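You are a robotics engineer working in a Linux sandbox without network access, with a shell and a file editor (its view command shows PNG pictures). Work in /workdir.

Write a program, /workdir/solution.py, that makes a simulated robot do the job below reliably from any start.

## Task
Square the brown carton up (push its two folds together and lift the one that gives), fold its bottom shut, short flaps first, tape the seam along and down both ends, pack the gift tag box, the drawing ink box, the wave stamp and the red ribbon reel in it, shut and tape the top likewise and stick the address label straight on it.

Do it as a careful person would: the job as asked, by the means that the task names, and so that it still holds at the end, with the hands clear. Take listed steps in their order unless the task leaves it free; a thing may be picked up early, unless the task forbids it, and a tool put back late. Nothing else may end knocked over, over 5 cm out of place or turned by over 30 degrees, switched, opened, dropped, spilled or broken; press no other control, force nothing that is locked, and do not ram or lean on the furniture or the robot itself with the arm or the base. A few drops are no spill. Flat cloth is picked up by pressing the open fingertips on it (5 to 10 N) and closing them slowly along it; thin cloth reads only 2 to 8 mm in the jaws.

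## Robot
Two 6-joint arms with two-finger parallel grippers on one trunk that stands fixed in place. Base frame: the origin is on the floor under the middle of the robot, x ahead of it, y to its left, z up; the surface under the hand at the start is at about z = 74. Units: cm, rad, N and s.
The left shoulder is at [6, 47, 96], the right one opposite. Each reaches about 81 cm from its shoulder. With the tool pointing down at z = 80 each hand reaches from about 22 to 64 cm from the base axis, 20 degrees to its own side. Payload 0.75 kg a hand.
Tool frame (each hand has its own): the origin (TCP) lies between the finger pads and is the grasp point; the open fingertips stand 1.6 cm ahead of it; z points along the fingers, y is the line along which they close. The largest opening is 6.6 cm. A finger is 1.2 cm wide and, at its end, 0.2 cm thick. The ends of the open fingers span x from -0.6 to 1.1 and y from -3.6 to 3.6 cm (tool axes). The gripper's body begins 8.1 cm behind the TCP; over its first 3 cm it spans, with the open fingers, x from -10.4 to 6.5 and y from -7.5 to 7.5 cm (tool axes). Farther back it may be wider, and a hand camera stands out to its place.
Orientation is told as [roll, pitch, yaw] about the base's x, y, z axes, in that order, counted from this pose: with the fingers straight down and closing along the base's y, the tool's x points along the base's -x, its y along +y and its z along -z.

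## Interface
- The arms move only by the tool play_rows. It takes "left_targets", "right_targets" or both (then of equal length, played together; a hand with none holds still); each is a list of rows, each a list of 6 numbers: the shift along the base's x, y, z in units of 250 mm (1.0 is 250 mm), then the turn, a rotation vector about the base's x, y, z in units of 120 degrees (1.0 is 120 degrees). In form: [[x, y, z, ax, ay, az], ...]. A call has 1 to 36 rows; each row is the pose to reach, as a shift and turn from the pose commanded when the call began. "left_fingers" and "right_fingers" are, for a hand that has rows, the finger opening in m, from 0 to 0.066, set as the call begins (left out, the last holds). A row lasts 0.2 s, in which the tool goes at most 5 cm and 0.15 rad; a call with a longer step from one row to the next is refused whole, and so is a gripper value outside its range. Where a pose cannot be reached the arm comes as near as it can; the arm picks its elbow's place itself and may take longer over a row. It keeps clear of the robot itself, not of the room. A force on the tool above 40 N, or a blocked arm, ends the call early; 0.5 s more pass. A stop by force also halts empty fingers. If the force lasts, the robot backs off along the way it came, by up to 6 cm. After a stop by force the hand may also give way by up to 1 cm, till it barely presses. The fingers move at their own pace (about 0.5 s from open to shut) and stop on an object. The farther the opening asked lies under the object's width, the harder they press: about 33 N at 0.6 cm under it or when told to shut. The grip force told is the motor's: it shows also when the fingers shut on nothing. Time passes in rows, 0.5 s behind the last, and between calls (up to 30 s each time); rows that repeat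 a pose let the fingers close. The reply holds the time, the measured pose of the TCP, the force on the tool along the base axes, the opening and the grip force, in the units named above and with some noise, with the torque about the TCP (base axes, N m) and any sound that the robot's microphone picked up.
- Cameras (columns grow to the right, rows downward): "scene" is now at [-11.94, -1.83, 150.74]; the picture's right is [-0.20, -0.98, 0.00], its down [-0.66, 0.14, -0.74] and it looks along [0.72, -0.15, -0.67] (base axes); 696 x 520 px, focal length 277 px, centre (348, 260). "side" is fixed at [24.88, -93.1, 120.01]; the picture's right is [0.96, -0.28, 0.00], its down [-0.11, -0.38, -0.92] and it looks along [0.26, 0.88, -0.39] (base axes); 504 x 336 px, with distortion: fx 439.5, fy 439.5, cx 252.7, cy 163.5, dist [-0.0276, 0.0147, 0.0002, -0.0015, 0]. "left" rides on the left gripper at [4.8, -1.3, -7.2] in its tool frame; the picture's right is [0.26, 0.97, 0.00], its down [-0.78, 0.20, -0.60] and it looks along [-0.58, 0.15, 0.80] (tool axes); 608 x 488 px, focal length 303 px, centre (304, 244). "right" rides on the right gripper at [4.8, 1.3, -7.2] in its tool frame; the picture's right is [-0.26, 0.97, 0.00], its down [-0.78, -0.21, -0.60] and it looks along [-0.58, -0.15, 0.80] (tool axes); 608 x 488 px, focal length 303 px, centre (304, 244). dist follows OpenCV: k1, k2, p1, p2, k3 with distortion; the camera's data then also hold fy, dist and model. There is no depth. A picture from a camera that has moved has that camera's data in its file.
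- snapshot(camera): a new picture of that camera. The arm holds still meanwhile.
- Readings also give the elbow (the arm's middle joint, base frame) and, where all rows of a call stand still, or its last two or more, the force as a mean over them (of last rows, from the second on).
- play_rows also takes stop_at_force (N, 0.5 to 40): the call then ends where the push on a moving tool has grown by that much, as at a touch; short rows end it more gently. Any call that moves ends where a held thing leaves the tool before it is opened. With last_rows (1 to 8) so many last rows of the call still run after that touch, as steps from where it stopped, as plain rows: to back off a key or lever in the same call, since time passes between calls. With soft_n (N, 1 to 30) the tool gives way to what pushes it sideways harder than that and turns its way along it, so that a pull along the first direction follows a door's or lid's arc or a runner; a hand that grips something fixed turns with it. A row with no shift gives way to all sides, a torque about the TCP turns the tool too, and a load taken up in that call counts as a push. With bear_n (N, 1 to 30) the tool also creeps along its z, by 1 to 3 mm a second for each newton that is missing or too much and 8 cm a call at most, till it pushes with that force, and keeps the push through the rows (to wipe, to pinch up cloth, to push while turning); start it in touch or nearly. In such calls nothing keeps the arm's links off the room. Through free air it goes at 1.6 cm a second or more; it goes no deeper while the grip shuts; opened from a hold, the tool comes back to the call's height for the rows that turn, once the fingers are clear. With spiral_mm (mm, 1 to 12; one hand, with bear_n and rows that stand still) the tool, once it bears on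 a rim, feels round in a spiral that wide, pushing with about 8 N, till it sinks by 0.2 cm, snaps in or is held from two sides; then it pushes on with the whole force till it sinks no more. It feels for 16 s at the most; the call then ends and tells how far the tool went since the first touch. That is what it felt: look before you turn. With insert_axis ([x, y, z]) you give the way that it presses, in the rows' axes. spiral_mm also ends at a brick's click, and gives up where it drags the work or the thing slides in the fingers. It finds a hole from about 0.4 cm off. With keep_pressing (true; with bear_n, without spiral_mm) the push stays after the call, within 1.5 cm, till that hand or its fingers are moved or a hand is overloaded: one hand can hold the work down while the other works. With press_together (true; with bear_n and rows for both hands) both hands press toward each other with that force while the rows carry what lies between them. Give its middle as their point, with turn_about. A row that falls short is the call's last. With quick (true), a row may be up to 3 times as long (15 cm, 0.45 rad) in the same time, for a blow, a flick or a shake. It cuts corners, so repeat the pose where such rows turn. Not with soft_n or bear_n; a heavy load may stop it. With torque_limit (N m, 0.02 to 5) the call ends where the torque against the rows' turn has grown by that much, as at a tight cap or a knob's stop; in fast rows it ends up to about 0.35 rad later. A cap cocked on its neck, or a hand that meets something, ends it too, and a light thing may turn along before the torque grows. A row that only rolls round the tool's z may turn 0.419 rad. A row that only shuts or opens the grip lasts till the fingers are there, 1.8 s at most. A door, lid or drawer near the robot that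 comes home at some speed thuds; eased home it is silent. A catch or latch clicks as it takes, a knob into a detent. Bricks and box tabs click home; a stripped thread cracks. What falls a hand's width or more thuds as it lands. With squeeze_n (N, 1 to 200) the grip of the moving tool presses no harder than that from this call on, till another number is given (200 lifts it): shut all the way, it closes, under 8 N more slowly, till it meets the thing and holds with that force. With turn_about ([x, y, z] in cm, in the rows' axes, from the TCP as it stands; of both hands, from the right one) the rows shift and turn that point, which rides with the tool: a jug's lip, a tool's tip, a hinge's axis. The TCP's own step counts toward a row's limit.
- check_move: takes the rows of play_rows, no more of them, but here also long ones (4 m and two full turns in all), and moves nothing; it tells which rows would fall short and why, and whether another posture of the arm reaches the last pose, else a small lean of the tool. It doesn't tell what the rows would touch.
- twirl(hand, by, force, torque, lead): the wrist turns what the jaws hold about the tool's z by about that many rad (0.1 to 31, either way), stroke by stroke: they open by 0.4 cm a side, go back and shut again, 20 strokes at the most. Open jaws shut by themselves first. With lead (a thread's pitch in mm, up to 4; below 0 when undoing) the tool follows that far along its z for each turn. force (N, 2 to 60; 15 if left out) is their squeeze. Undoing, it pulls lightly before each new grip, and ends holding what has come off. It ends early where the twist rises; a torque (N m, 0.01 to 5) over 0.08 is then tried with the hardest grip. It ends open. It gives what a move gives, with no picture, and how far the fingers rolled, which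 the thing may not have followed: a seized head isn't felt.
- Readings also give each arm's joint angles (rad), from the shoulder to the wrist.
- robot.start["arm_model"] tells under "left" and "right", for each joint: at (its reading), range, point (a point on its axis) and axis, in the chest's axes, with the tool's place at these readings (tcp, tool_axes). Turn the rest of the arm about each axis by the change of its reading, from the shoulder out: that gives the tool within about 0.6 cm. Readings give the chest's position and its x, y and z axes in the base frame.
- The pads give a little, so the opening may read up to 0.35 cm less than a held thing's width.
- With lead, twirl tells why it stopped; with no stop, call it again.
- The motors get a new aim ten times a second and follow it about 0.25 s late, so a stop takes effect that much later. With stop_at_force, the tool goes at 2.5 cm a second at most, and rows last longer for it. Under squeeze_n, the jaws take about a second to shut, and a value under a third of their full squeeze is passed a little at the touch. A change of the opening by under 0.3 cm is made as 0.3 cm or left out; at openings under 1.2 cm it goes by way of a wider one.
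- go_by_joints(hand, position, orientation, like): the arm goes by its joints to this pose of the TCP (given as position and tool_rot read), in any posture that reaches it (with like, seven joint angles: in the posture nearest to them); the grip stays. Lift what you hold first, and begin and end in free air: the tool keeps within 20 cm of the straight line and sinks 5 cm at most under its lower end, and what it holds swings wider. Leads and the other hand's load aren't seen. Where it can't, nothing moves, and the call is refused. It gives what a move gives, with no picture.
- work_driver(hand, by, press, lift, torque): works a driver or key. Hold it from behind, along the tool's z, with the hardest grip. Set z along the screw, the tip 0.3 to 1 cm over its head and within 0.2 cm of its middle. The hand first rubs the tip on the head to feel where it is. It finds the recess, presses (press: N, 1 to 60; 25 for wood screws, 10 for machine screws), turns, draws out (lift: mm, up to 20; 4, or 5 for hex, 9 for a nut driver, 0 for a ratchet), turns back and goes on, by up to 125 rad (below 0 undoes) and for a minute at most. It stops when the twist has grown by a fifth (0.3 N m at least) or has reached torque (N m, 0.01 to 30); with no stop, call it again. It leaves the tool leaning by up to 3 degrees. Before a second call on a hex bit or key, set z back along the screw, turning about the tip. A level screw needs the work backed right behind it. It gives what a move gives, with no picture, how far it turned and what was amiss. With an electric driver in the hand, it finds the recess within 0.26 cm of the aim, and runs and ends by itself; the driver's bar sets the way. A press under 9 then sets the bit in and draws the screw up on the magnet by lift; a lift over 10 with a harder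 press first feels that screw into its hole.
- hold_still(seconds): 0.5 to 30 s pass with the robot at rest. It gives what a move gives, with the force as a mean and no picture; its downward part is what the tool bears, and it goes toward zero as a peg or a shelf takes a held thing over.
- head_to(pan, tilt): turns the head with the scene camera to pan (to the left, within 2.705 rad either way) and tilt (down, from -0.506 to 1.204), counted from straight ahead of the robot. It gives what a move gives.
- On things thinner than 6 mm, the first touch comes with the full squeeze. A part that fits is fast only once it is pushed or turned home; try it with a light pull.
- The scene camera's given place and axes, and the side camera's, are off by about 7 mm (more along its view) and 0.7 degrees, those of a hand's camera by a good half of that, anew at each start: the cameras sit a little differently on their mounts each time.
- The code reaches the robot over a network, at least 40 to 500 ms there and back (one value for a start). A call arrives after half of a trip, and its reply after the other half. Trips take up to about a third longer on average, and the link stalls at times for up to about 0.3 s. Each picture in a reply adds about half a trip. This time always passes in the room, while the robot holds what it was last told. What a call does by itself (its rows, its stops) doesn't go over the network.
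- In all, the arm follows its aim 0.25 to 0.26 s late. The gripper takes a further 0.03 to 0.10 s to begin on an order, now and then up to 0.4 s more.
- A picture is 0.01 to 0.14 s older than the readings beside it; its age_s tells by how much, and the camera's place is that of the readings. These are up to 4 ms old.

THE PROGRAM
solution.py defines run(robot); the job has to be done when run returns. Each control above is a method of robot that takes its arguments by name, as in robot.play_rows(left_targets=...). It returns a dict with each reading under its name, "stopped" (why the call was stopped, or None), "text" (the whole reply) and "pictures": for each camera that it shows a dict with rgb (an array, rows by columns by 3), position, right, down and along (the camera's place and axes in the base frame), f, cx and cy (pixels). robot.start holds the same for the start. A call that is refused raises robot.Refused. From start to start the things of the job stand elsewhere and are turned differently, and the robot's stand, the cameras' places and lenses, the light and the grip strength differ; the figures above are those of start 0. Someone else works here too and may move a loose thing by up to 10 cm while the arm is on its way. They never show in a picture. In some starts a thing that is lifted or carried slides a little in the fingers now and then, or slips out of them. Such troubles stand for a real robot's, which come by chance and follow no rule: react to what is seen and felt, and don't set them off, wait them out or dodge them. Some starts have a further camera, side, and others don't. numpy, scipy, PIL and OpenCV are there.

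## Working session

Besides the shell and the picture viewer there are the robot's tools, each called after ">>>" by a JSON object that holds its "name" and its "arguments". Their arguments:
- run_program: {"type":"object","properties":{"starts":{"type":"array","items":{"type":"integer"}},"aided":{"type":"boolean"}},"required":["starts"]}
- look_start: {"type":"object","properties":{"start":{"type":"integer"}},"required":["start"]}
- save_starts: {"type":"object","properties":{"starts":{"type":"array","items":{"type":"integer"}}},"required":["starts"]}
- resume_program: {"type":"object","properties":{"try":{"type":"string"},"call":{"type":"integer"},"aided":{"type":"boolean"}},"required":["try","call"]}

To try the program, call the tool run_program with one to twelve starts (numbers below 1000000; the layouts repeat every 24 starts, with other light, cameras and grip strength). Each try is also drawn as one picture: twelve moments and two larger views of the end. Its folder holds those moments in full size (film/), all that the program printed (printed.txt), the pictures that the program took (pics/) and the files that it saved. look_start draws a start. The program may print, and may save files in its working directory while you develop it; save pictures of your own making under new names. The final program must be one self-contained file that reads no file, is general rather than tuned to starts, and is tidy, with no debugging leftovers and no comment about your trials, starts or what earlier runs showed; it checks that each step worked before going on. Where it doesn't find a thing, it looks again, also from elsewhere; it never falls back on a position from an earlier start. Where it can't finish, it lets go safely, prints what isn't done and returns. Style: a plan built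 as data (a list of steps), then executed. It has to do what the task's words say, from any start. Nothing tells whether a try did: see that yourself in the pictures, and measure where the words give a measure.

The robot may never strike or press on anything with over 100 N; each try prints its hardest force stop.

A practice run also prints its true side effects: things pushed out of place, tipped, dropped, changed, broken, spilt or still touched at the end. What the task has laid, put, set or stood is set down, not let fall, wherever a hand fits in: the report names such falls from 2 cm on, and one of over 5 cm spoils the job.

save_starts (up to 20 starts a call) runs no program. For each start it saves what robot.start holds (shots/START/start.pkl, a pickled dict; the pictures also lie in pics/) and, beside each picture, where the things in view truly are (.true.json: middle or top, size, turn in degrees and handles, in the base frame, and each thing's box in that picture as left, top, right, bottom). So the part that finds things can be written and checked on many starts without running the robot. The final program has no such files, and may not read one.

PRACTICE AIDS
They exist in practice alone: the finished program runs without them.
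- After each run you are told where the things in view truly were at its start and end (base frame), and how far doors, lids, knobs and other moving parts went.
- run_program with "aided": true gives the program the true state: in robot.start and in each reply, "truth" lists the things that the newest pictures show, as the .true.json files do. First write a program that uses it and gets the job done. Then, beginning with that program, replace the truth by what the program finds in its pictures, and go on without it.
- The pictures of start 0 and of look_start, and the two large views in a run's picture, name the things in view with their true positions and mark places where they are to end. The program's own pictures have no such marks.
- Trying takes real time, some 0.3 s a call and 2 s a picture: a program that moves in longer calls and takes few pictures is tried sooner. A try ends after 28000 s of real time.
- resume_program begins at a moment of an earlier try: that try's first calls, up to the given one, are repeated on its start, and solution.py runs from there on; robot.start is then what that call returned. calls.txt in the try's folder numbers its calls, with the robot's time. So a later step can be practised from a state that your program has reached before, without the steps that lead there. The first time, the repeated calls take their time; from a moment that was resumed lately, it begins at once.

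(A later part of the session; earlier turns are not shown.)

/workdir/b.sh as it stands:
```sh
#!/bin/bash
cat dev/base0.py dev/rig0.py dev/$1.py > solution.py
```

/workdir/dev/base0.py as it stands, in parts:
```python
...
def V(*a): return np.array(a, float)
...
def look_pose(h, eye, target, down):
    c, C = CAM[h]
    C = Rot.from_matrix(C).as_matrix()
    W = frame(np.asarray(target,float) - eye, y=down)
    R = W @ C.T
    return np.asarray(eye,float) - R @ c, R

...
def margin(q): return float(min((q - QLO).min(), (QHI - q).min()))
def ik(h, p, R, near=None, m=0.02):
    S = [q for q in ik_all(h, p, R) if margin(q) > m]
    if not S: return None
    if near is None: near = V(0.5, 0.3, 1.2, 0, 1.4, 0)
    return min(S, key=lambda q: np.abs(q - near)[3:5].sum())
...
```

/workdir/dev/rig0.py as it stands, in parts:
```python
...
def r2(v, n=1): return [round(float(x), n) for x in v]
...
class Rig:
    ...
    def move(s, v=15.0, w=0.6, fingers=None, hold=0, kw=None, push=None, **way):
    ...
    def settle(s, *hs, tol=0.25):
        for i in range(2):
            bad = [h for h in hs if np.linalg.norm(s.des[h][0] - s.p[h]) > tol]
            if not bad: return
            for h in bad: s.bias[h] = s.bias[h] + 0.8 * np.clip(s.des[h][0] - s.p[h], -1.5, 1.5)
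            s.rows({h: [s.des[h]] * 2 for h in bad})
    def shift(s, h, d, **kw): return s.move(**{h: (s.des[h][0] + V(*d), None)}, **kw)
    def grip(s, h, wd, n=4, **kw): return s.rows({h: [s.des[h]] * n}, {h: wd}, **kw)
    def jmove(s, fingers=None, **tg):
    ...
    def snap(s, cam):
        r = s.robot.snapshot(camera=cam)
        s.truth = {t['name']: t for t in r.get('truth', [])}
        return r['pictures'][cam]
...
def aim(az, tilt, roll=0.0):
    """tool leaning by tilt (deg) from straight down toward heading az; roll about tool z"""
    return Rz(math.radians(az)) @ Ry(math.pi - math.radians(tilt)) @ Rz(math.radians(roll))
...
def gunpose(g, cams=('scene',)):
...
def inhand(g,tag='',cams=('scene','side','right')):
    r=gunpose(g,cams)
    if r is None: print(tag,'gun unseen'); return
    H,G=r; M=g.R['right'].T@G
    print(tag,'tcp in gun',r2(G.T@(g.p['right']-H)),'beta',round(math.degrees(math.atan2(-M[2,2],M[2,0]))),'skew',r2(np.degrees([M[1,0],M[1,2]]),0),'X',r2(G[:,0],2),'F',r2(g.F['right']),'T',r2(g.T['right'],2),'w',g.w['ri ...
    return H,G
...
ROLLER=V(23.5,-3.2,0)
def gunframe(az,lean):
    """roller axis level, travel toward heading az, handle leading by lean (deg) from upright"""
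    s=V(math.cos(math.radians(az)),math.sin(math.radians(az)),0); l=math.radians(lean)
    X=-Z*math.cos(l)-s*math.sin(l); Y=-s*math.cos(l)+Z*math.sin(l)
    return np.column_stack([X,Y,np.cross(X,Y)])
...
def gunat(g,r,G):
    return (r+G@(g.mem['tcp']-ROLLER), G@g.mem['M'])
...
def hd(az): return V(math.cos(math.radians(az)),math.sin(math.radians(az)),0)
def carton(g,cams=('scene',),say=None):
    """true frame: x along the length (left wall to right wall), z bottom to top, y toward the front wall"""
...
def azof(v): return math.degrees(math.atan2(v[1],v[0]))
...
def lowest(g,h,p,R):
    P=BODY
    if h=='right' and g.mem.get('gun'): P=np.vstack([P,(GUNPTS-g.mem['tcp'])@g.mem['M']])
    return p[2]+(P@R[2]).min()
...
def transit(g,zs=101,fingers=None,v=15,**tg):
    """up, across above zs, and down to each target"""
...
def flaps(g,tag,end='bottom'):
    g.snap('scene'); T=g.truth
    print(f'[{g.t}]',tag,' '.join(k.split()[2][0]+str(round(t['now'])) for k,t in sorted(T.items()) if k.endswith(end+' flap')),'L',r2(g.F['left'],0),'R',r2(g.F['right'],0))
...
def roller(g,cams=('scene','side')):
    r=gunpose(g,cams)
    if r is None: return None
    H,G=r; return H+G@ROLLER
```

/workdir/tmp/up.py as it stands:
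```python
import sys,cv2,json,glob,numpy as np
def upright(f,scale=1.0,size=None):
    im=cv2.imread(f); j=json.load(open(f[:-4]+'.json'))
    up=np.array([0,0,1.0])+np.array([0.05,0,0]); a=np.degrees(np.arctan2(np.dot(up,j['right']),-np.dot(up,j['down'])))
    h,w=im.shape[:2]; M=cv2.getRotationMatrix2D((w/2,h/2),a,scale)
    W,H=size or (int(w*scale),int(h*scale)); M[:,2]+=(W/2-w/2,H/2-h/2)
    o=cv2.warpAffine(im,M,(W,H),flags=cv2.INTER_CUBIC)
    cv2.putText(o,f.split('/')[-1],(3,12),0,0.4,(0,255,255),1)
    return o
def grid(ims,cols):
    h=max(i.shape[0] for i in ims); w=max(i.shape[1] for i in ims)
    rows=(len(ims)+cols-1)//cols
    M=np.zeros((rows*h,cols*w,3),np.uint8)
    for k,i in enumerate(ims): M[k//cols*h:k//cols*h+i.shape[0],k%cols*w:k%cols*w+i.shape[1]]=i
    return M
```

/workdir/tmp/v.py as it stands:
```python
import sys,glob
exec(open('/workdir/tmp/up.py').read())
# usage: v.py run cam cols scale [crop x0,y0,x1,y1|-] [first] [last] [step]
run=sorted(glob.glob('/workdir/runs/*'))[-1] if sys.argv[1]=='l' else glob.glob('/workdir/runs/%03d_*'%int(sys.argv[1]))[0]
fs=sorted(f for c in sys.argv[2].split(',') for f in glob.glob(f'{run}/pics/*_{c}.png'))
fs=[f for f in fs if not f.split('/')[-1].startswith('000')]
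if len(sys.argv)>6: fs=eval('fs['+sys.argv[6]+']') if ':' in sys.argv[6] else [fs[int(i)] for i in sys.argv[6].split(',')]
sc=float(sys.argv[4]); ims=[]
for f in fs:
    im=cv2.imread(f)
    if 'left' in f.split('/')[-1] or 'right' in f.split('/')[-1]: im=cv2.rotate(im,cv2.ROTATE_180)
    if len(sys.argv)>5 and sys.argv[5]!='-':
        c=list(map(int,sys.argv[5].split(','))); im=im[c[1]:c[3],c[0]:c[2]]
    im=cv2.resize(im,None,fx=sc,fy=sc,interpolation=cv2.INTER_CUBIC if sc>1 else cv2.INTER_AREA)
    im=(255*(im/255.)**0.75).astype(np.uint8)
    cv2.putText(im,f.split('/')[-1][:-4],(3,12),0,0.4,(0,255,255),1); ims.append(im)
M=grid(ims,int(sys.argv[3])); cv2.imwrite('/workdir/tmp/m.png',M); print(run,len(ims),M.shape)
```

View /workdir/tmp/m.png

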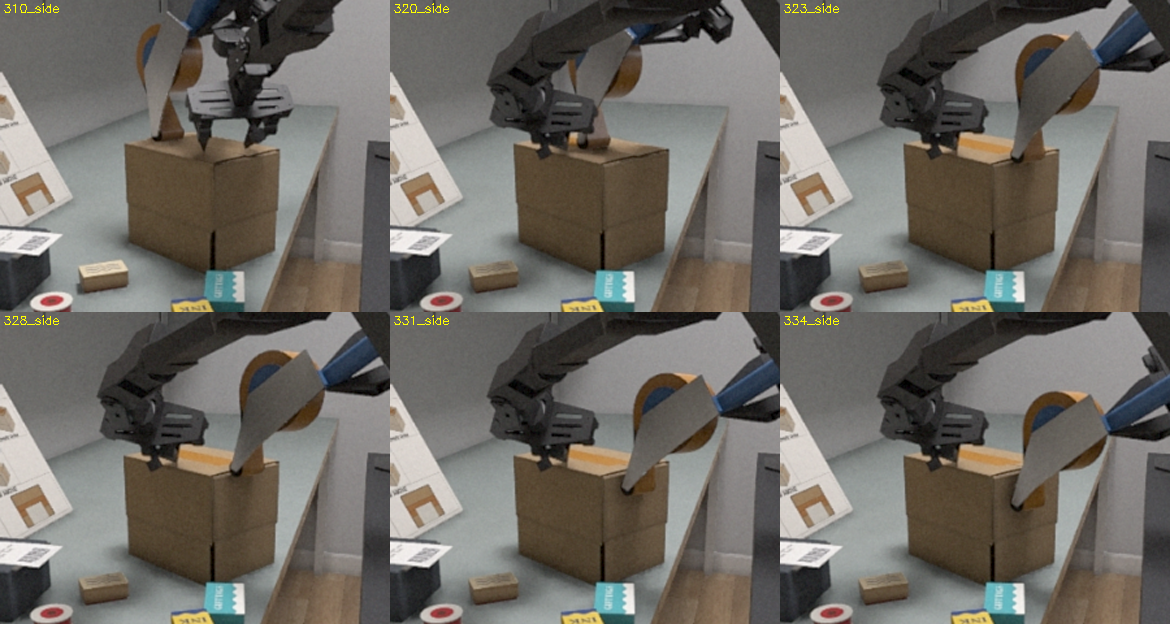

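```bash
cd /workdir && cat > dev/e1.py <<'E'
def run(robot):
    g=Rig(robot)
    c,K,th=carton(g,say='start')
    s=-K[:,0]; az=azof(s); far=c-s*10.35+Z*5.25; near=far+s*20.7; d=-K[:,1]
    def go(r,lean,**k): g.move(right=gunat(g,r,gunframe(az,lean)),**k)
    def st(tag,o=near):
        H,G=gunpose(g,('scene','side')); r=H+G@ROLLER-o; b=H+G@V(22.3,-.7,0)-o; print(g.t,tag,'rol',r2([r@s,r@d,r[2]]),'blade',r2([b@s,b[2]]),'F',r2(g.F['right'],0),[k for k in g.truth if 'tape' in k and 'gun' not in k]); g.snap('side')
    for l in (48,42,36,30): go(near+s*1.2-Z*5,l,v=3,w=.3); st(f'lean {l}')
    go(near+s*3-Z*5,30,v=3,push={'right':Z*4}); st('off')
    go(near+s*6-Z*5,30,v=3,push={'right':Z*4}); st('off'); carton(g,say='')
E
./b.sh e1
```

```text
(no output)
```

>>> {"name": "resume_program", "arguments": {"try": "045_start3", "call": 285, "aided": true}}

```text
start 3: the program ran to its end; ended at 348 s after 20 calls; force stops 0; side effects: carton back bottom is still touched; tape gun is still touched; picture: runs/046_start3/film.png
truly, at the start (base frame, cm): brown carton middle [44.0, -13.2, 74.2], turned -66.0 degrees; gift tag box middle [34.9, 10.6, 75.5], turned -77.0 degrees; brown carton inside top [39.9, -15.0, 81.3], turned -66.0 degrees; drawing ink box middle [36.0, 21.9, 76.7], turned 27.0 degrees; wave stamp middle [53.1, 9.3, 75.3], turned -143.0 degrees; red ribbon reel middle [55.3, 19.8, 75.2], turned -104.0 degrees; address label middle [64.1, 14.3, 81.5], turned -85.0 degrees; brown carton left bottom flap middle [35.2, -13.8, 74.8], turned to 0.0 degrees (shut 90.0, open 0.0); brown carton left wall middle [42.8, -10.5, 74.8], turned to 2.0 degrees (shut 90.0, open 0.0); brown carton front bottom flap middle [36.1, -16.7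, 74.2], turned to 0.0 degrees (shut 90.0, open 0.0); brown carton left top flap middle [50.3, -7.1, 74.8], turned to 0.0 degrees (shut 90.0, open 0.0); brown carton front top flap middle [51.9, -9.7, 74.2], turned to 0.0 degrees (shut 90.0, open 0.0); brown carton back bottom flap middle [41.7, -29.5, 75.1], turned to 0.0 degrees (shut 90.0, open 0.0); brown carton back wall middle [49.6, -26.0, 75.1], turned to 178.0 degrees (shut 90.0, open 0.0); brown carton back top flap middle [57.5, -22.6, 75.1], turned to 0.0 degrees (shut 90.0, open 0.0); blue tape gun middle [54.5, -46.7, 76.9], turned 22.0 degrees
truly, at the end (base frame, cm): brown carton middle [40.1, -14.7, 86.1], turned -29.0 degrees; gift tag box middle [34.9, 10.6, 75.5], turned -77.0 degrees; brown carton inside top [43.6, -8.5, 90.6], turned -29.0 degrees; drawing ink box middle [36.0, 21.9, 76.7], turned 27.0 degrees; wave stamp middle [53.1, 9.3, 75.3], turned -143.0 degrees; red ribbon reel middle [55.3, 19.8, 75.2], turned -104.0 degrees; address label middle [64.1, 14.3, 81.5], turned -85.0 degrees; brown carton back bottom flap middle [45.9, -5.6, 91.2], turned to 90.3 degrees (shut 90.0, open 0.0); blue tape gun middle [27.1, 1.1, 101.2], turned -20.0 degrees; brown carton back wall middle [47.7, -2.5, 86.1], turned to 92.8 degrees (shut 90.0, open 0.0); brown carton left bottom flap middle [38.0, -5.5, 90.8], turned to 90.0 degrees (shut 90.0, open 0.0); brown carton front bottom flap middle [41.8, -11.6, 91.2], turned to 90.2 degrees (shut 90.0, open 0.0); brown carton left wall middle [35.0, -3.7, 86.1], turned to 87.2 degrees (shut 90.0, open 0.0); brown carton back top flap middle [47.6, -2.6, 77.5], turned to 0.7 degrees (shut 90.0, open 0.0); brown carton left top flap middle [35.0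, -3.7, 77.9], turned to 0.0 degrees (shut 90.0, open 0.0); brown carton front top flap middle [40.1, -14.7, 77.5], turned to 0.7 degrees (shut 90.0, open 0.0)
truly, parts that move: brown carton left bottom flap turns from 90 (shut) to 0 (open) degrees: 0 at the start, 0 to 90 on the way, 90 at the end; brown carton left wall turns from 90 (shut) to 0 (open) degrees: 2 at the start, 2 to 87.2 on the way, 87.2 at the end; brown carton front bottom flap turns from 90 (shut) to 0 (open) degrees: 0 at the start, 0 to 90.4 on the way, 90.2 at the end; brown carton left top flap turns from 90 (shut) to 0 (open) degrees: 0 at the start, 0 to 0 on the way, 0 at the end; brown carton front top flap turns from 90 (shut) to 0 (open) degrees: 0 at the start, 0 to 0.7 on the way, 0.7 at the end; brown carton back bottom flap turns from 90 (shut) to 0 (open) degrees: 0 at the start, 0 to 90.3 on the way, 90.3 at the end; brown carton back wall turns from 90 (shut) to 0 (open) degrees: 178 at the start, 92.8 to 178 on the way, 92.8 at the end; brown carton back top flap turns from 90 (shut) to 0 (open) degrees: 0 at the start, 0 to 0.8 on the way, 0.7 at the end
resumed from /workdir/runs/045_start3/states.pkl 338.1
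[338.1] start c [43.9, -8.6, 86.1] ex [0.87, -0.49, 0.0] ez [0.0, 0.0, -1.0] th 87 {bb: 90, bt: 1, fb: 90, lb: 90, rb: 90} res 0.04
339.8 lean 48 rol [1.2, 1.9, -5.2] blade [0.4, -2.5] F [-1.0, 8.0, -6.0] []
341.3 lean 42 rol [1.3, 1.8, -5.2] blade [0.3, -2.7] F [-2.0, 7.0, -5.0] []
  ! {'heard': 'snap'}
342.9 lean 36 rol [1.6, 1.6, -5.4] blade [0.3, -2.9] F [-2.0, 7.0, -5.0] []
344.4 lean 30 rol [1.8, 1.7, -5.1] blade [0.3, -2.9] F [-1.0, 8.0, -2.0] []
345.7 off rol [3.2, 1.5, -4.5] blade [1.7, -2.3] F [-1.0, -4.0, -3.0] []
347.4 off rol [6.2, 1.6, -4.9] blade [4.7, -2.6] F [-0.0, -4.0, -4.0] []
[347.4]  c [43.9, -8.6, 86.1] ex [0.87, -0.49, 0.0] ez [0.0, 0.0, -1.0] th 87 {bb: 90, bt: 1, fb: 90, lb: 90, rb: 90} res 0.04
```

```bash
cd /workdir && python3 tmp/v.py l side 3 1.6 220,60,460,240 1::2
```

```text
/workdir/runs/046_start3 3 (288, 1152, 3)
```

View /workdir/tmp/m.png

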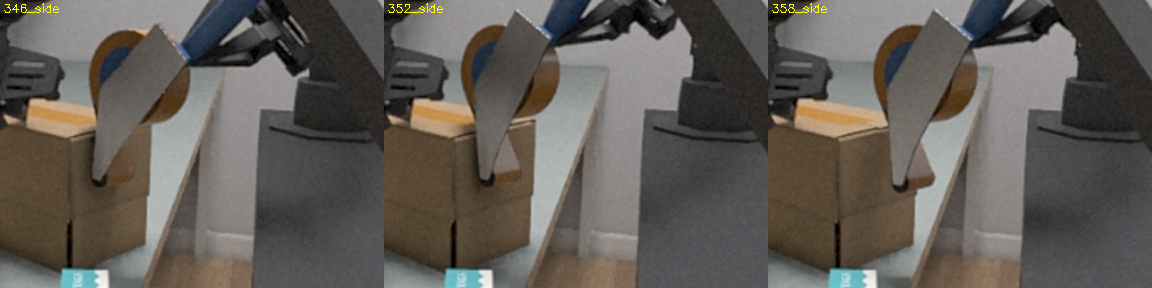

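```bash
cd /workdir && tail -1 runs/046_start3/calls.txt; cat > dev/e1.py <<'E'
def run(robot):
    g=Rig(robot)
    c,K,th=carton(g,say='start')
    s=-K[:,0]; az=azof(s); far=c-s*10.35+Z*5.25; near=far+s*20.7; d=-K[:,1]
    g.move(left=(g.des['left'][0]+V(0,6,8),None),push={'left':0*Z},v=8); flaps(g,'left up')
    g.shift('right',(0,0,10)); g.snap('right'); g.snap('side')
    p,R=g.mem['gunhome']
    g.move(right=gunat(g,V(40,-36,96),gunframe(az,20)))
    g.jmove(right=(p+Z*15,R)); g.snap('side'); g.snap('scene'); inhand(g,'over')
    e=c-s*25+V(0,6,5); g.jmove(left=look_pose('left',c+V(0,12,22),c,V(-1,0,0)))
    g.snap('left')
    flaps(g,'end')
E
./b.sh e1
```

```text
305 347.6 s snapshot
```

>>> {"name": "resume_program", "arguments": {"try": "046_start3", "call": 305, "aided": true}}

```text
start 3: the program ran to its end; ended at 365 s after 14 calls; force stops 0; side effects: tape gun is still touched; picture: runs/047_start3/film.png
truly, at the start (base frame, cm): brown carton middle [44.0, -13.2, 74.2], turned -66.0 degrees; gift tag box middle [34.9, 10.6, 75.5], turned -77.0 degrees; brown carton inside top [39.9, -15.0, 81.3], turned -66.0 degrees; drawing ink box middle [36.0, 21.9, 76.7], turned 27.0 degrees; wave stamp middle [53.1, 9.3, 75.3], turned -143.0 degrees; red ribbon reel middle [55.3, 19.8, 75.2], turned -104.0 degrees; address label middle [64.1, 14.3, 81.5], turned -85.0 degrees; brown carton left bottom flap middle [35.2, -13.8, 74.8], turned to 0.0 degrees (shut 90.0, open 0.0); brown carton left wall middle [42.8, -10.5, 74.8], turned to 2.0 degrees (shut 90.0, open 0.0); brown carton front bottom flap middle [36.1, -16.7, 74.2], turned to 0.0 degrees (shut 90.0, open 0.0); brown carton left top flap middle [50.3, -7.1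, 74.8], turned to 0.0 degrees (shut 90.0, open 0.0); brown carton front top flap middle [51.9, -9.7, 74.2], turned to 0.0 degrees (shut 90.0, open 0.0); brown carton back bottom flap middle [41.7, -29.5, 75.1], turned to 0.0 degrees (shut 90.0, open 0.0); brown carton back wall middle [49.6, -26.0, 75.1], turned to 178.0 degrees (shut 90.0, open 0.0); brown carton back top flap middle [57.5, -22.6, 75.1], turned to 0.0 degrees (shut 90.0, open 0.0); blue tape gun middle [54.5, -46.7, 76.9], turned 22.0 degrees
truly, at the end (base frame, cm): brown carton middle [40.1, -14.8, 86.1], turned -29.0 degrees; gift tag box middle [34.9, 10.6, 75.5], turned -77.0 degrees; brown carton inside top [43.6, -8.5, 90.6], turned -29.0 degrees; drawing ink box middle [36.0, 21.9, 76.7], turned 27.0 degrees; wave stamp middle [53.1, 9.3, 75.3], turned -143.0 degrees; red ribbon reel middle [55.3, 19.8, 75.2], turned -104.0 degrees; address label middle [64.1, 14.3, 81.5], turned -85.0 degrees; blue tape gun middle [50.9, -63.4, 90.2], turned 23.0 degrees; brown carton back bottom flap middle [45.9, -5.7, 91.2], turned to 90.3 degrees (shut 90.0, open 0.0); brown carton left bottom flap middle [38.0, -5.6, 90.8], turned to 90.0 degrees (shut 90.0, open 0.0); brown carton front bottom flap middle [41.8, -11.6, 91.2], turned to 90.2 degrees (shut 90.0, open 0.0); brown carton back wall middle [47.7, -2.5, 86.1], turned to 92.8 degrees (shut 90.0, open 0.0); brown carton right bottom flap middle [49.7, -11.7, 90.8], turned to 90.2 degrees (shut 90.0, open 0.0); brown carton left wall middle [35.0, -3.7, 86.1], turned to 87.2 degrees (shut 90.0, open 0.0); brown carton right wall middle [52.8, -13.6, 86.1], turned to 87.2 degrees (shut 90.0, open 0.0); brown carton back top flap middle [47.6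, -2.6, 77.5], turned to 0.7 degrees (shut 90.0, open 0.0)
truly, parts that move: brown carton left bottom flap turns from 90 (shut) to 0 (open) degrees: 0 at the start, 0 to 90 on the way, 90 at the end; brown carton left wall turns from 90 (shut) to 0 (open) degrees: 2 at the start, 2 to 87.2 on the way, 87.2 at the end; brown carton front bottom flap turns from 90 (shut) to 0 (open) degrees: 0 at the start, 0 to 90.3 on the way, 90.2 at the end; brown carton left top flap turns from 90 (shut) to 0 (open) degrees: 0 at the start, 0 to 0 on the way, 0 at the end; brown carton front top flap turns from 90 (shut) to 0 (open) degrees: 0 at the start, 0 to 0.7 on the way, 0.7 at the end; brown carton back bottom flap turns from 90 (shut) to 0 (open) degrees: 0 at the start, 0 to 90.3 on the way, 90.3 at the end; brown carton back wall turns from 90 (shut) to 0 (open) degrees: 178 at the start, 92.8 to 178 on the way, 92.8 at the end; brown carton back top flap turns from 90 (shut) to 0 (open) degrees: 0 at the start, 0 to 0.7 on the way, 0.7 at the end
resumed from /workdir/runs/046_start3/states.pkl 347.6
[347.6] start c [43.9, -8.6, 86.1] ex [0.87, -0.49, -0.0] ez [-0.0, -0.0, -1.0] th 87 {bb: 90, bt: 1, fb: 90, ft: 1, lb: 90, lt: 0} res 0.05
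[349.7] left up b90 f90 l90 L [6.0, -4.0, -1.0] R [0.0, -4.0, -4.0]
over tcp in gun [5.0, -0.5, 0.6] beta 48 skew [-1.0, 1.0] X [0.92, 0.39, -0.02] F [-4.9, 3.0, -3.1] T [-0.09, 0.28, 0.12] w 2.16
[365.0] end b90 f90 l90 r90 L [4.0, -6.0, 0.0] R [-3.0, 2.0, -3.0]
```

```bash
cd /workdir && ls runs/047_start3/pics | grep png | tail -9; python3 - <<'E'
import cv2,glob,numpy as np
r='runs/047_start3/pics/'
sc=sorted(glob.glob(r+'*scene.png'))[-1]; sd=sorted(glob.glob(r+'*side.png'))[-1]; l=sorted(glob.glob(r+'*left.png'))[-1]
a=cv2.imread(sc); b=cv2.imread(sd); c=cv2.imread(l)
a=cv2.resize(a[150:350,250:450],None,fx=2.4,fy=2.4,interpolation=cv2.INTER_CUBIC)
b=cv2.resize(b[80:280,170:370],None,fx=2.4,fy=2.4,interpolation=cv2.INTER_CUBIC)
c=c[:480,64:544]
M=np.hstack([a,b,c]); cv2.imwrite('tmp/m.png',(255*(M/255.)**.75).astype(np.uint8))
E
```

```text
362_scene.png
364_scene.png
366_right.png
367_side.png
370_side.png
371_scene.png
372_scene.png
374_left.png
375_scene.png
```

View /workdir/tmp/m.png

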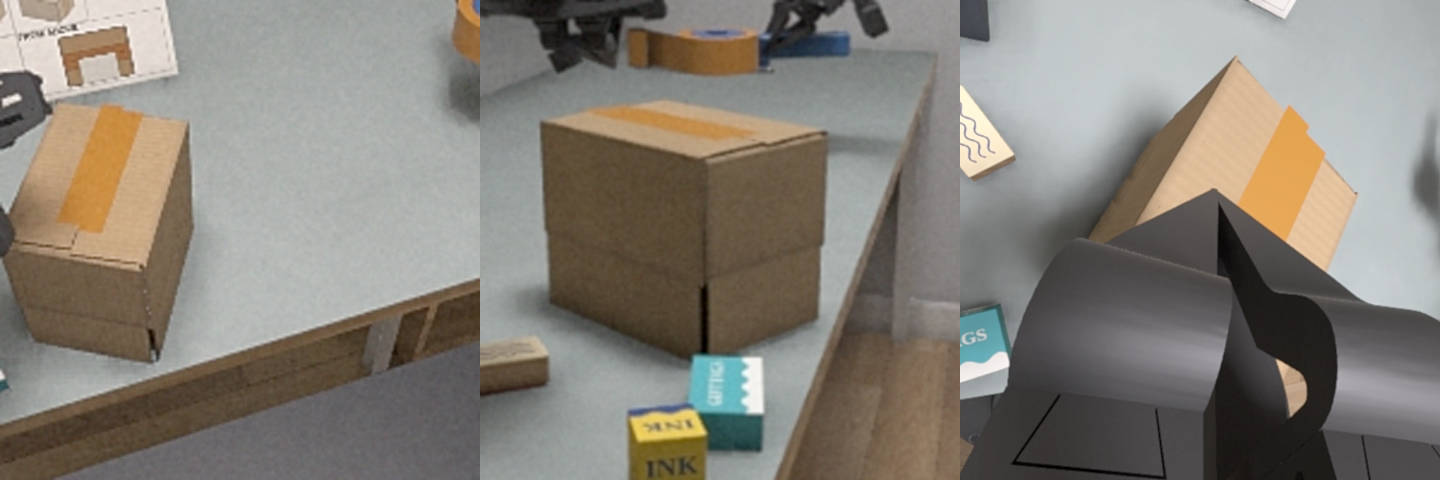

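```bash
cd /workdir && python3 tmp/v.py 45 scene 4 3.2 240,170,350,300 -9: 
```

```text
/workdir/runs/045_start3 9 (1248, 1408, 3)
```

View /workdir/tmp/m.png

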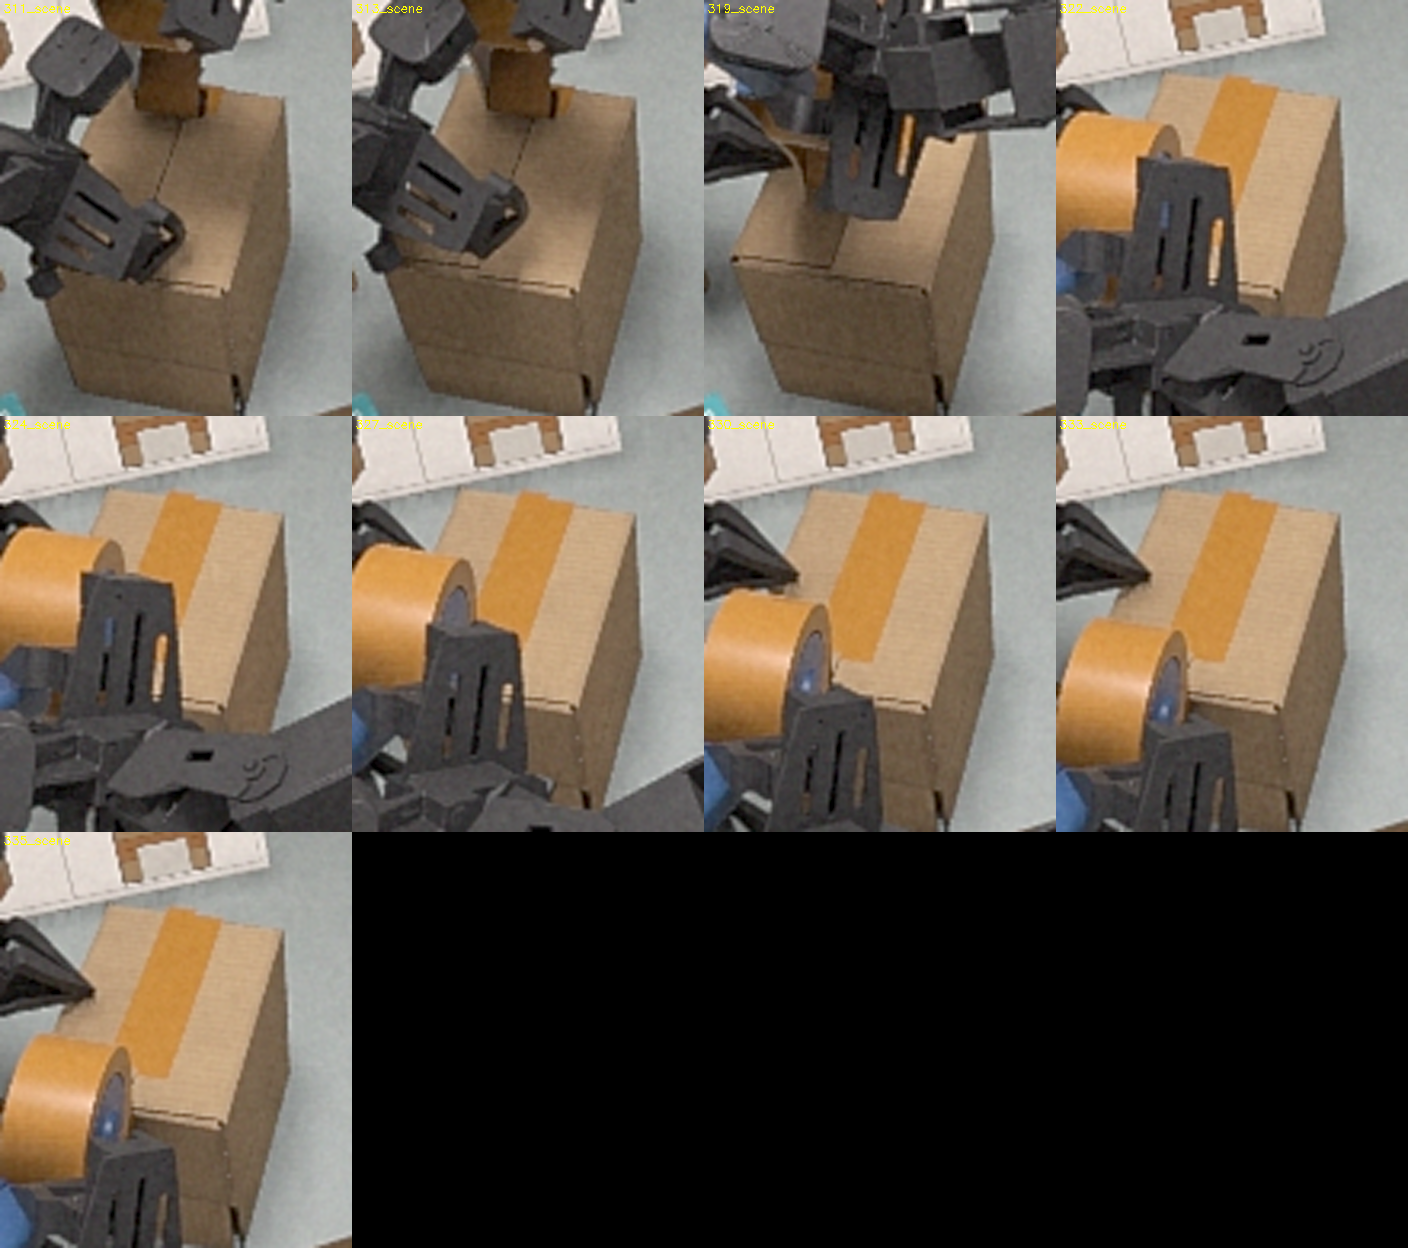

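```bash
cd /workdir && tail -1 runs/047_start3/calls.txt; cat > dev/e1.py <<'E'
def run(robot):
    g=Rig(robot)
    c,K,th=carton(g,say='start')
    s=-K[:,0]; az=azof(s); far=c-s*10.35+Z*5.25; near=far+s*20.7; d=-K[:,1]
    p,R=g.mem['gunhome']
    g.move(right=(p+Z*3,R)); g.move(right=(p,R),v=3,push={'right':0*Z}); inhand(g,'down'); g.grip('right',5); g.mem['gun']=False
    g.move(right=[(p-R[:,2]*4,R),(p-R[:,2]*7+Z*8,R)]); print(gunpose(g))
    g.jmove(left=(V(35,22,104),aim(0,10)))
    R=aim(-10,0,90)
    for e,t in ((far-s*4-d*8+Z*12,far-Z*2),):
        best=None
        for a in range(0,360,15):
            p,R=look_pose('right',e,t,hd(a)); q=ik('right',p,R)
            if q is not None and (best is None or margin(q)>best[0]) and lowest(g,'right',p,R)>92: best=(margin(q),p,R)
        print(best)
        transit(g,right=best[1:],fingers={'right':6.6}); g.snap('right')
E
./b.sh e1
```

```text
319 365.1 s snapshot
```

>>> {"name": "resume_program", "arguments": {"try": "047_start3", "call": 319, "aided": true}}

```text
start 3: the program ran to its end; ended at 385 s after 12 calls; force stops 0; side effects: none; picture: runs/048_start3/film.png
truly, at the start (base frame, cm): brown carton middle [44.0, -13.2, 74.2], turned -66.0 degrees; gift tag box middle [34.9, 10.6, 75.5], turned -77.0 degrees; brown carton inside top [39.9, -15.0, 81.3], turned -66.0 degrees; drawing ink box middle [36.0, 21.9, 76.7], turned 27.0 degrees; wave stamp middle [53.1, 9.3, 75.3], turned -143.0 degrees; red ribbon reel middle [55.3, 19.8, 75.2], turned -104.0 degrees; address label middle [64.1, 14.3, 81.5], turned -85.0 degrees; brown carton left bottom flap middle [35.2, -13.8, 74.8], turned to 0.0 degrees (shut 90.0, open 0.0); brown carton left wall middle [42.8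, -10.5, 74.8], turned to 2.0 degrees (shut 90.0, open 0.0); brown carton front bottom flap middle [36.1, -16.7, 74.2], turned to 0.0 degrees (shut 90.0, open 0.0); brown carton left top flap middle [50.3, -7.1, 74.8], turned to 0.0 degrees (shut 90.0, open 0.0); brown carton front top flap middle [51.9, -9.7, 74.2], turned to 0.0 degrees (shut 90.0, open 0.0); brown carton back bottom flap middle [41.7, -29.5, 75.1], turned to 0.0 degrees (shut 90.0, open 0.0); brown carton back wall middle [49.6, -26.0, 75.1], turned to 178.0 degrees (shut 90.0, open 0.0); brown carton back top flap middle [57.5, -22.6, 75.1], turned to 0.0 degrees (shut 90.0, open 0.0); blue tape gun middle [54.5, -46.7, 76.9], turned 22.0 degrees
truly, at the end (base frame, cm): brown carton middle [40.1, -14.8, 86.1], turned -29.0 degrees; gift tag box middle [34.9, 10.6, 75.5], turned -77.0 degrees; brown carton inside top [43.6, -8.5, 90.6], turned -29.0 degrees; drawing ink box middle [36.0, 21.9, 76.7], turned 27.0 degrees; wave stamp middle [53.1, 9.3, 75.3], turned -143.0 degrees; red ribbon reel middle [55.3, 19.8, 75.2], turned -104.0 degrees; address label middle [64.1, 14.3, 81.5], turned -85.0 degrees; brown carton right bottom flap middle [49.7, -11.7, 90.8], turned to 90.2 degrees (shut 90.0, open 0.0); brown carton right wall middle [52.8, -13.6, 86.1], turned to 87.2 degrees (shut 90.0, open 0.0); brown carton front bottom flap middle [41.8, -11.6, 91.2], turned to 90.2 degrees (shut 90.0, open 0.0); brown carton back bottom flap middle [45.9, -5.7, 91.2], turned to 90.3 degrees (shut 90.0, open 0.0); brown carton back wall middle [47.7, -2.5, 86.1], turned to 92.8 degrees (shut 90.0, open 0.0); brown carton right top flap middle [52.8, -13.6, 77.9], turned to -0.0 degrees (shut 90.0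, open 0.0); brown carton left bottom flap middle [38.0, -5.6, 90.8], turned to 90.0 degrees (shut 90.0, open 0.0); brown carton front top flap middle [40.1, -14.7, 77.5], turned to 0.7 degrees (shut 90.0, open 0.0); brown carton left wall middle [35.0, -3.7, 86.1], turned to 87.2 degrees (shut 90.0, open 0.0)
truly, parts that move: brown carton left bottom flap turns from 90 (shut) to 0 (open) degrees: 0 at the start, 0 to 90 on the way, 90 at the end; brown carton left wall turns from 90 (shut) to 0 (open) degrees: 2 at the start, 2 to 87.2 on the way, 87.2 at the end; brown carton front bottom flap turns from 90 (shut) to 0 (open) degrees: 0 at the start, 0 to 90.2 on the way, 90.2 at the end; brown carton left top flap turns from 90 (shut) to 0 (open) degrees: 0 at the start, 0 to 0 on the way, 0 at the end; brown carton front top flap turns from 90 (shut) to 0 (open) degrees: 0 at the start, 0 to 0.7 on the way, 0.7 at the end; brown carton back bottom flap turns from 90 (shut) to 0 (open) degrees: 0 at the start, 0 to 90.3 on the way, 90.3 at the end; brown carton back wall turns from 90 (shut) to 0 (open) degrees: 178 at the start, 92.8 to 178 on the way, 92.8 at the end; brown carton back top flap turns from 90 (shut) to 0 (open) degrees: 0 at the start, 0 to 0.7 on the way, 0.7 at the end
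resumed from /workdir/runs/047_start3/states.pkl 365.1
[365.1] start c [43.9, -8.6, 86.1] ex [0.87, -0.48, -0.0] ez [-0.0, -0.0, -1.0] th 87 {bb: 90, bt: 1, fb: 90, ft: 1, lb: 90, lt: 0} res 0.05
down tcp in gun [4.8, -0.9, 0.4] beta 48 skew [-2.0, 1.0] X [0.92, 0.39, 0.0] F [-9.0, 4.2, 22.2] T [0.24, 0.18, 0.11] w 2.16
(array([ 43.6, -68.8,  76.9]), array([[ 0.92, -0.39, -0.  ],
       [ 0.39,  0.92,  0.  ],
       [ 0.  , -0.  ,  1.  ]]))
(0.9297224521410707, array([ 53.04, -17.76,  96.11]), array([[ 0.57,  0.61,  0.55],
       [ 0.16, -0.74,  0.65],
       [ 0.81, -0.28, -0.52]]))
```

```bash
cd /workdir && python3 tmp/v.py l right 1 1.3 - -1:
```

```text
/workdir/runs/048_start3 1 (634, 790, 3)
```

View /workdir/tmp/m.png

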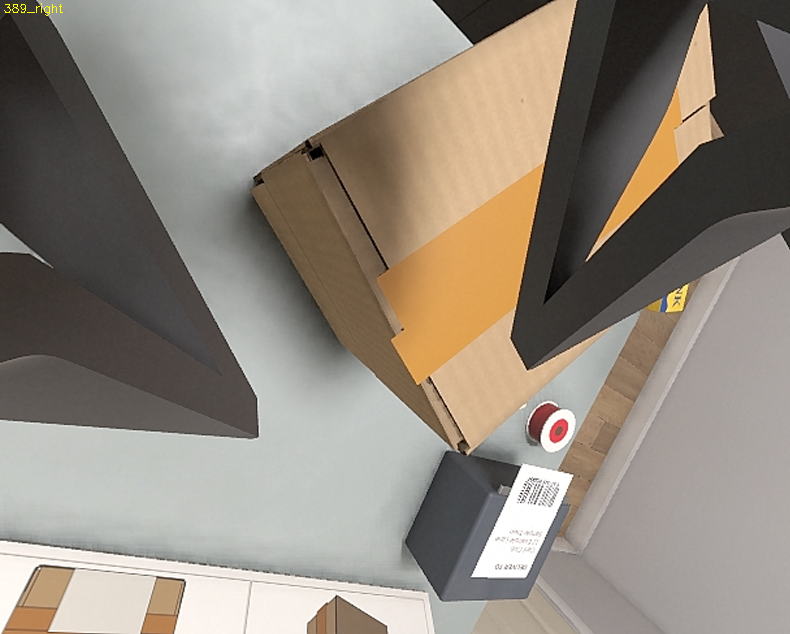

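```bash
cd /workdir && awk '$2>326 && $2<329' runs/045_start3/calls.txt; cat > dev/e1.py <<'E'
def run(robot):
    g=Rig(robot)
    c,K,th=carton(g,say='start')
    s=-K[:,0]; az=azof(s); d=-K[:,1]; far=c-s*10.35+Z*5.25-d*1.5; near=far+s*20.7
    def go(r,lean,**k): g.move(right=gunat(g,r,gunframe(az,lean)),**k)
    def st(tag,o=near+d*1.5):
        r=roller(g)-o; print(g.t,tag,'rol',r2([r@s,r@d,r[2]]),'F',r2(g.F['right'],0)); g.snap('side')
    go(near+Z*1.2-s*6,38,v=4,push={'right':-Z*3}); st('a')
    go(near+Z*1.2-s*3,42,v=4); st('b')
    go(near+Z*1.2-s*.8,46,v=4); st('edge')
    go(near+Z*.85+s*.85,50,v=3,push={'right':-Z*0-s*4}); go(near+s*1.2,55,v=3,push={'right':Z*4-s*6}); st('corner')
    go(near+s*1.2-Z*2.5,60,v=3); st('down1')
    go(near+s*1.2-Z*5,65,v=3); st('down2'); carton(g,say='')
    go(near+s*1.2-Z*7,65,v=3); st('down3'); carton(g,say='')
    for l in (50,42,34): go(near+s*1.2-Z*7,l,v=3,w=.3)
    go(near+s*6-Z*5,30,v=3,push={'right':Z*4}); g.shift('right',(0,0,10)); g.snap('side')
E
./b.sh e1
```

```text
268 327.6 s play_rows
269 327.7 s snapshot
270 327.8 s snapshot
```

>>> {"name": "resume_program", "arguments": {"try": "045_start3", "call": 270, "aided": true}}

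```text
start 3: the program ran to its end; ended at 352 s after 31 calls; force stops 0; side effects: carton back bottom is still touched; tape gun is still touched; picture: runs/049_start3/film.png
truly, at the start (base frame, cm): brown carton middle [44.0, -13.2, 74.2], turned -66.0 degrees; gift tag box middle [34.9, 10.6, 75.5], turned -77.0 degrees; brown carton inside top [39.9, -15.0, 81.3], turned -66.0 degrees; drawing ink box middle [36.0, 21.9, 76.7], turned 27.0 degrees; wave stamp middle [53.1, 9.3, 75.3], turned -143.0 degrees; red ribbon reel middle [55.3, 19.8, 75.2], turned -104.0 degrees; address label middle [64.1, 14.3, 81.5], turned -85.0 degrees; brown carton left bottom flap middle [35.2, -13.8, 74.8], turned to 0.0 degrees (shut 90.0, open 0.0); brown carton left wall middle [42.8, -10.5, 74.8], turned to 2.0 degrees (shut 90.0, open 0.0); brown carton front bottom flap middle [36.1, -16.7, 74.2], turned to 0.0 degrees (shut 90.0, open 0.0); brown carton left top flap middle [50.3, -7.1, 74.8], turned to 0.0 degrees (shut 90.0, open 0.0); brown carton front top flap middle [51.9, -9.7, 74.2], turned to 0.0 degrees (shut 90.0, open 0.0); brown carton back bottom flap middle [41.7, -29.5, 75.1], turned to 0.0 degrees (shut 90.0, open 0.0); brown carton back wall middle [49.6, -26.0, 75.1], turned to 178.0 degrees (shut 90.0, open 0.0); brown carton back top flap middle [57.5, -22.6, 75.1], turned to 0.0 degrees (shut 90.0, open 0.0); blue tape gun middle [54.5, -46.7, 76.9], turned 22.0 degrees
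truly, at the end (base frame, cm): brown carton middle [40.0, -14.9, 86.1], turned -29.0 degrees; gift tag box middle [34.9, 10.6, 75.5], turned -77.0 degrees; brown carton inside top [43.5, -8.6, 90.6], turned -29.0 degrees; drawing ink box middle [36.0, 21.9, 76.7], turned 27.0 degrees; wave stamp middle [53.1, 9.3, 75.3], turned -143.0 degrees; red ribbon reel middle [55.3, 19.8, 75.2], turned -104.0 degrees; address label middle [64.1, 14.3, 81.5], turned -85.0 degrees; brown carton back bottom flap middle [45.8, -5.8, 91.2], turned to 90.3 degrees (shut 90.0, open 0.0); brown carton back wall middle [47.6, -2.7, 86.1], turned to 92.8 degrees (shut 90.0, open 0.0); blue tape gun middle [26.1, -0.5, 110.6], turned -27.0 degrees; brown carton left bottom flap middle [37.9, -5.7, 90.8], turned to 90.1 degrees (shut 90.0, open 0.0); brown carton front bottom flap middle [41.8, -11.8, 91.2], turned to 90.3 degrees (shut 90.0, open 0.0); brown carton left wall middle [34.9, -3.8, 86.1], turned to 87.2 degrees (shut 90.0, open 0.0); brown carton back top flap middle [47.6, -2.7, 77.5], turned to -0.8 degrees (shut 90.0, open 0.0); brown carton left top flap middle [34.9, -3.8, 77.9], turned to 0.0 degrees (shut 90.0, open 0.0); brown carton front top flap middle [40.1, -14.8, 77.5], turned to 2.2 degrees (shut 90.0, open 0.0)
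truly, parts that move: brown carton left bottom flap turns from 90 (shut) to 0 (open) degrees: 0 at the start, 0 to 90.1 on the way, 90.1 at the end; brown carton left wall turns from 90 (shut) to 0 (open) degrees: 2 at the start, 2 to 87.2 on the way, 87.2 at the end; brown carton front bottom flap turns from 90 (shut) to 0 (open) degrees: 0 at the start, 0 to 90.4 on the way, 90.3 at the end; brown carton left top flap turns from 90 (shut) to 0 (open) degrees: 0 at the start, 0 to 0 on the way, 0 at the end; brown carton front top flap turns from 90 (shut) to 0 (open) degrees: 0 at the start, 0 to 2.2 on the way, 2.2 at the end; brown carton back bottom flap turns from 90 (shut) to 0 (open) degrees: 0 at the start, 0 to 90.4 on the way, 90.3 at the end; brown carton back wall turns from 90 (shut) to 0 (open) degrees: 178 at the start, 92.8 to 178 on the way, 92.8 at the end; brown carton back top flap turns from 90 (shut) to 0 (open) degrees: 0 at the start, -0.8 to 0.8 on the way, -0.8 at the end
resumed from /workdir/runs/045_start3/states.pkl 327.8
[327.8] start c [43.9, -8.6, 86.1] ex [0.87, -0.49, 0.0] ez [0.0, 0.0, -1.0] th 87 {bb: 90, bt: 1, fb: 90, lb: 90, rb: 90} res 0.04
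  ! {'heard': 'rip'}
329.5 a rol [-6.9, -0.2, 1.2] F [2.0, 6.0, 1.0]
  ! {'heard': 'rip'}
331.4 b rol [-3.6, -0.3, 1.2] F [-1.0, -4.0, 1.0]
  ! {'heard': 'rip'}
333.2 edge rol [-1.2, -0.2, 1.2] F [-1.0, -5.0, -1.0]
336.5 corner rol [-0.8, 0.3, 1.4] F [0.0, -3.0, -2.0]
  ! {'heard': 'rip'}
338.6 down1 rol [-1.4, 0.6, 1.3] F [-0.0, 2.0, 6.0]
  ! {'heard': 'rip'}
340.7 down2 rol [-1.9, 0.1, 1.1] F [-0.0, -0.0, 8.0]
[340.7]  c [43.9, -8.6, 86.1] ex [0.87, -0.49, 0.0] ez [0.0, 0.0, -1.0] th 87 {bb: 90, bt: 1, fb: 90, lb: 90, rb: 90} res 0.04
342.4 down3 rol [-2.4, -0.8, 1.2] F [-1.0, 3.0, 9.0]
[342.4]  c [43.9, -8.7, 86.1] ex [0.87, -0.49, 0.0] ez [0.0, 0.0, -1.0] th 87 {bb: 90, bt: 0, fb: 90, lb: 90, rb: 90} res 0.05
  ! {'heard': 'rip'}
  ! {'heard': 'rip'}
  ! {'heard': 'rip'}
```

```bash
cd /workdir && python3 tmp/v.py l side 4 1.8 220,80,420,260
```

```text
/workdir/runs/049_start3 9 (972, 1440, 3)
```

View /workdir/tmp/m.png

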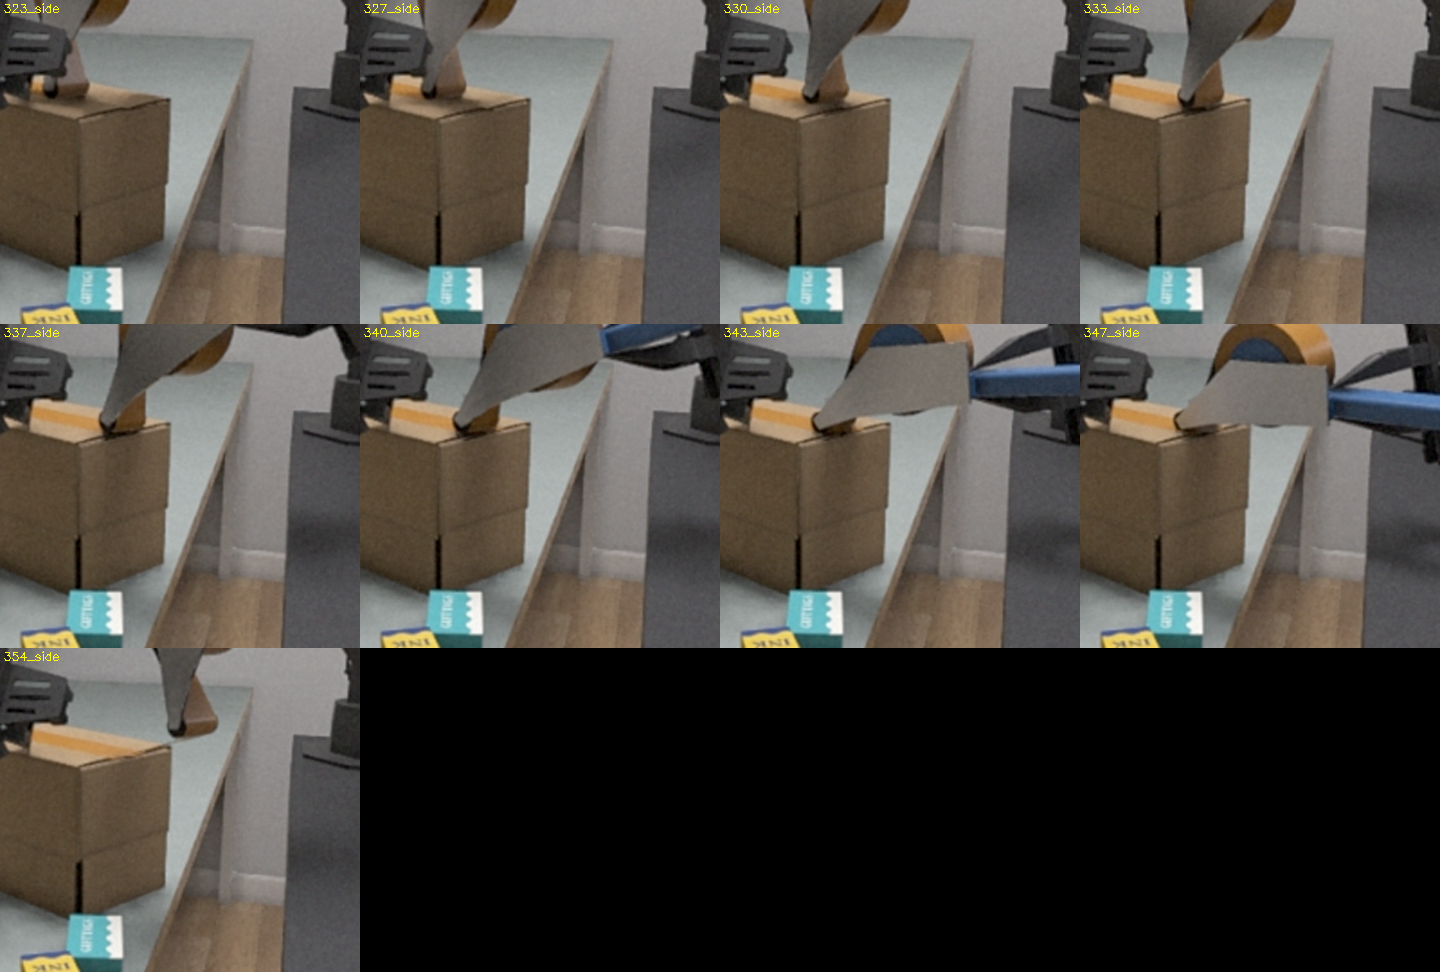

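```bash
cd /workdir && cat > dev/e1.py <<'E'
def run(robot):
    g=Rig(robot)
    c,K,th=carton(g,say='start')
    s=-K[:,0]; az=azof(s); d=-K[:,1]; far=c-s*10.35+Z*5.25; near=far+s*20.7
    off=np.zeros(3)
    def go(r,lean,**k): g.move(right=gunat(g,r+off,gunframe(az,lean)),**k)
    def st(tag,o=far):
        H,G=gunpose(g,('scene','side')); r=H+G@ROLLER-o; print(g.t,tag,'rol',r2([r@s,r@d,r[2]]),'lean',round(math.degrees(math.atan2(-G[:,0]@s,-G[2,0]))),'F',r2([g.F['right']@s,g.F['right']@d,g.F['right'][2]],0)); return r
    go(far-s*3-Z*5,0,v=8); g.settle('right'); r=st('before'); off-=d*(r@d)+Z*(r[2]+5)
    go(far-s*3-Z*5,0,v=8); r=st('before')
    for l,f in ((0,4),(0,9),(-12,6),(-24,6)):
        go(far-s*2.5-Z*4.5,l,v=5,push={'right':Z*5})
        go(far-s*1.2-Z*4.5,l,v=3,push={'right':Z*5+s*f},hold=3); st(f'touch {l} {f}')
        go(far-s*1.2-Z*1,l,v=3); st('up'); carton(g,say='')
        go(far-s*4-Z*1,l,v=3,push={'right':Z*5}); st('off'); g.snap('right')
E
./b.sh e1
```

```text
(no output)
```

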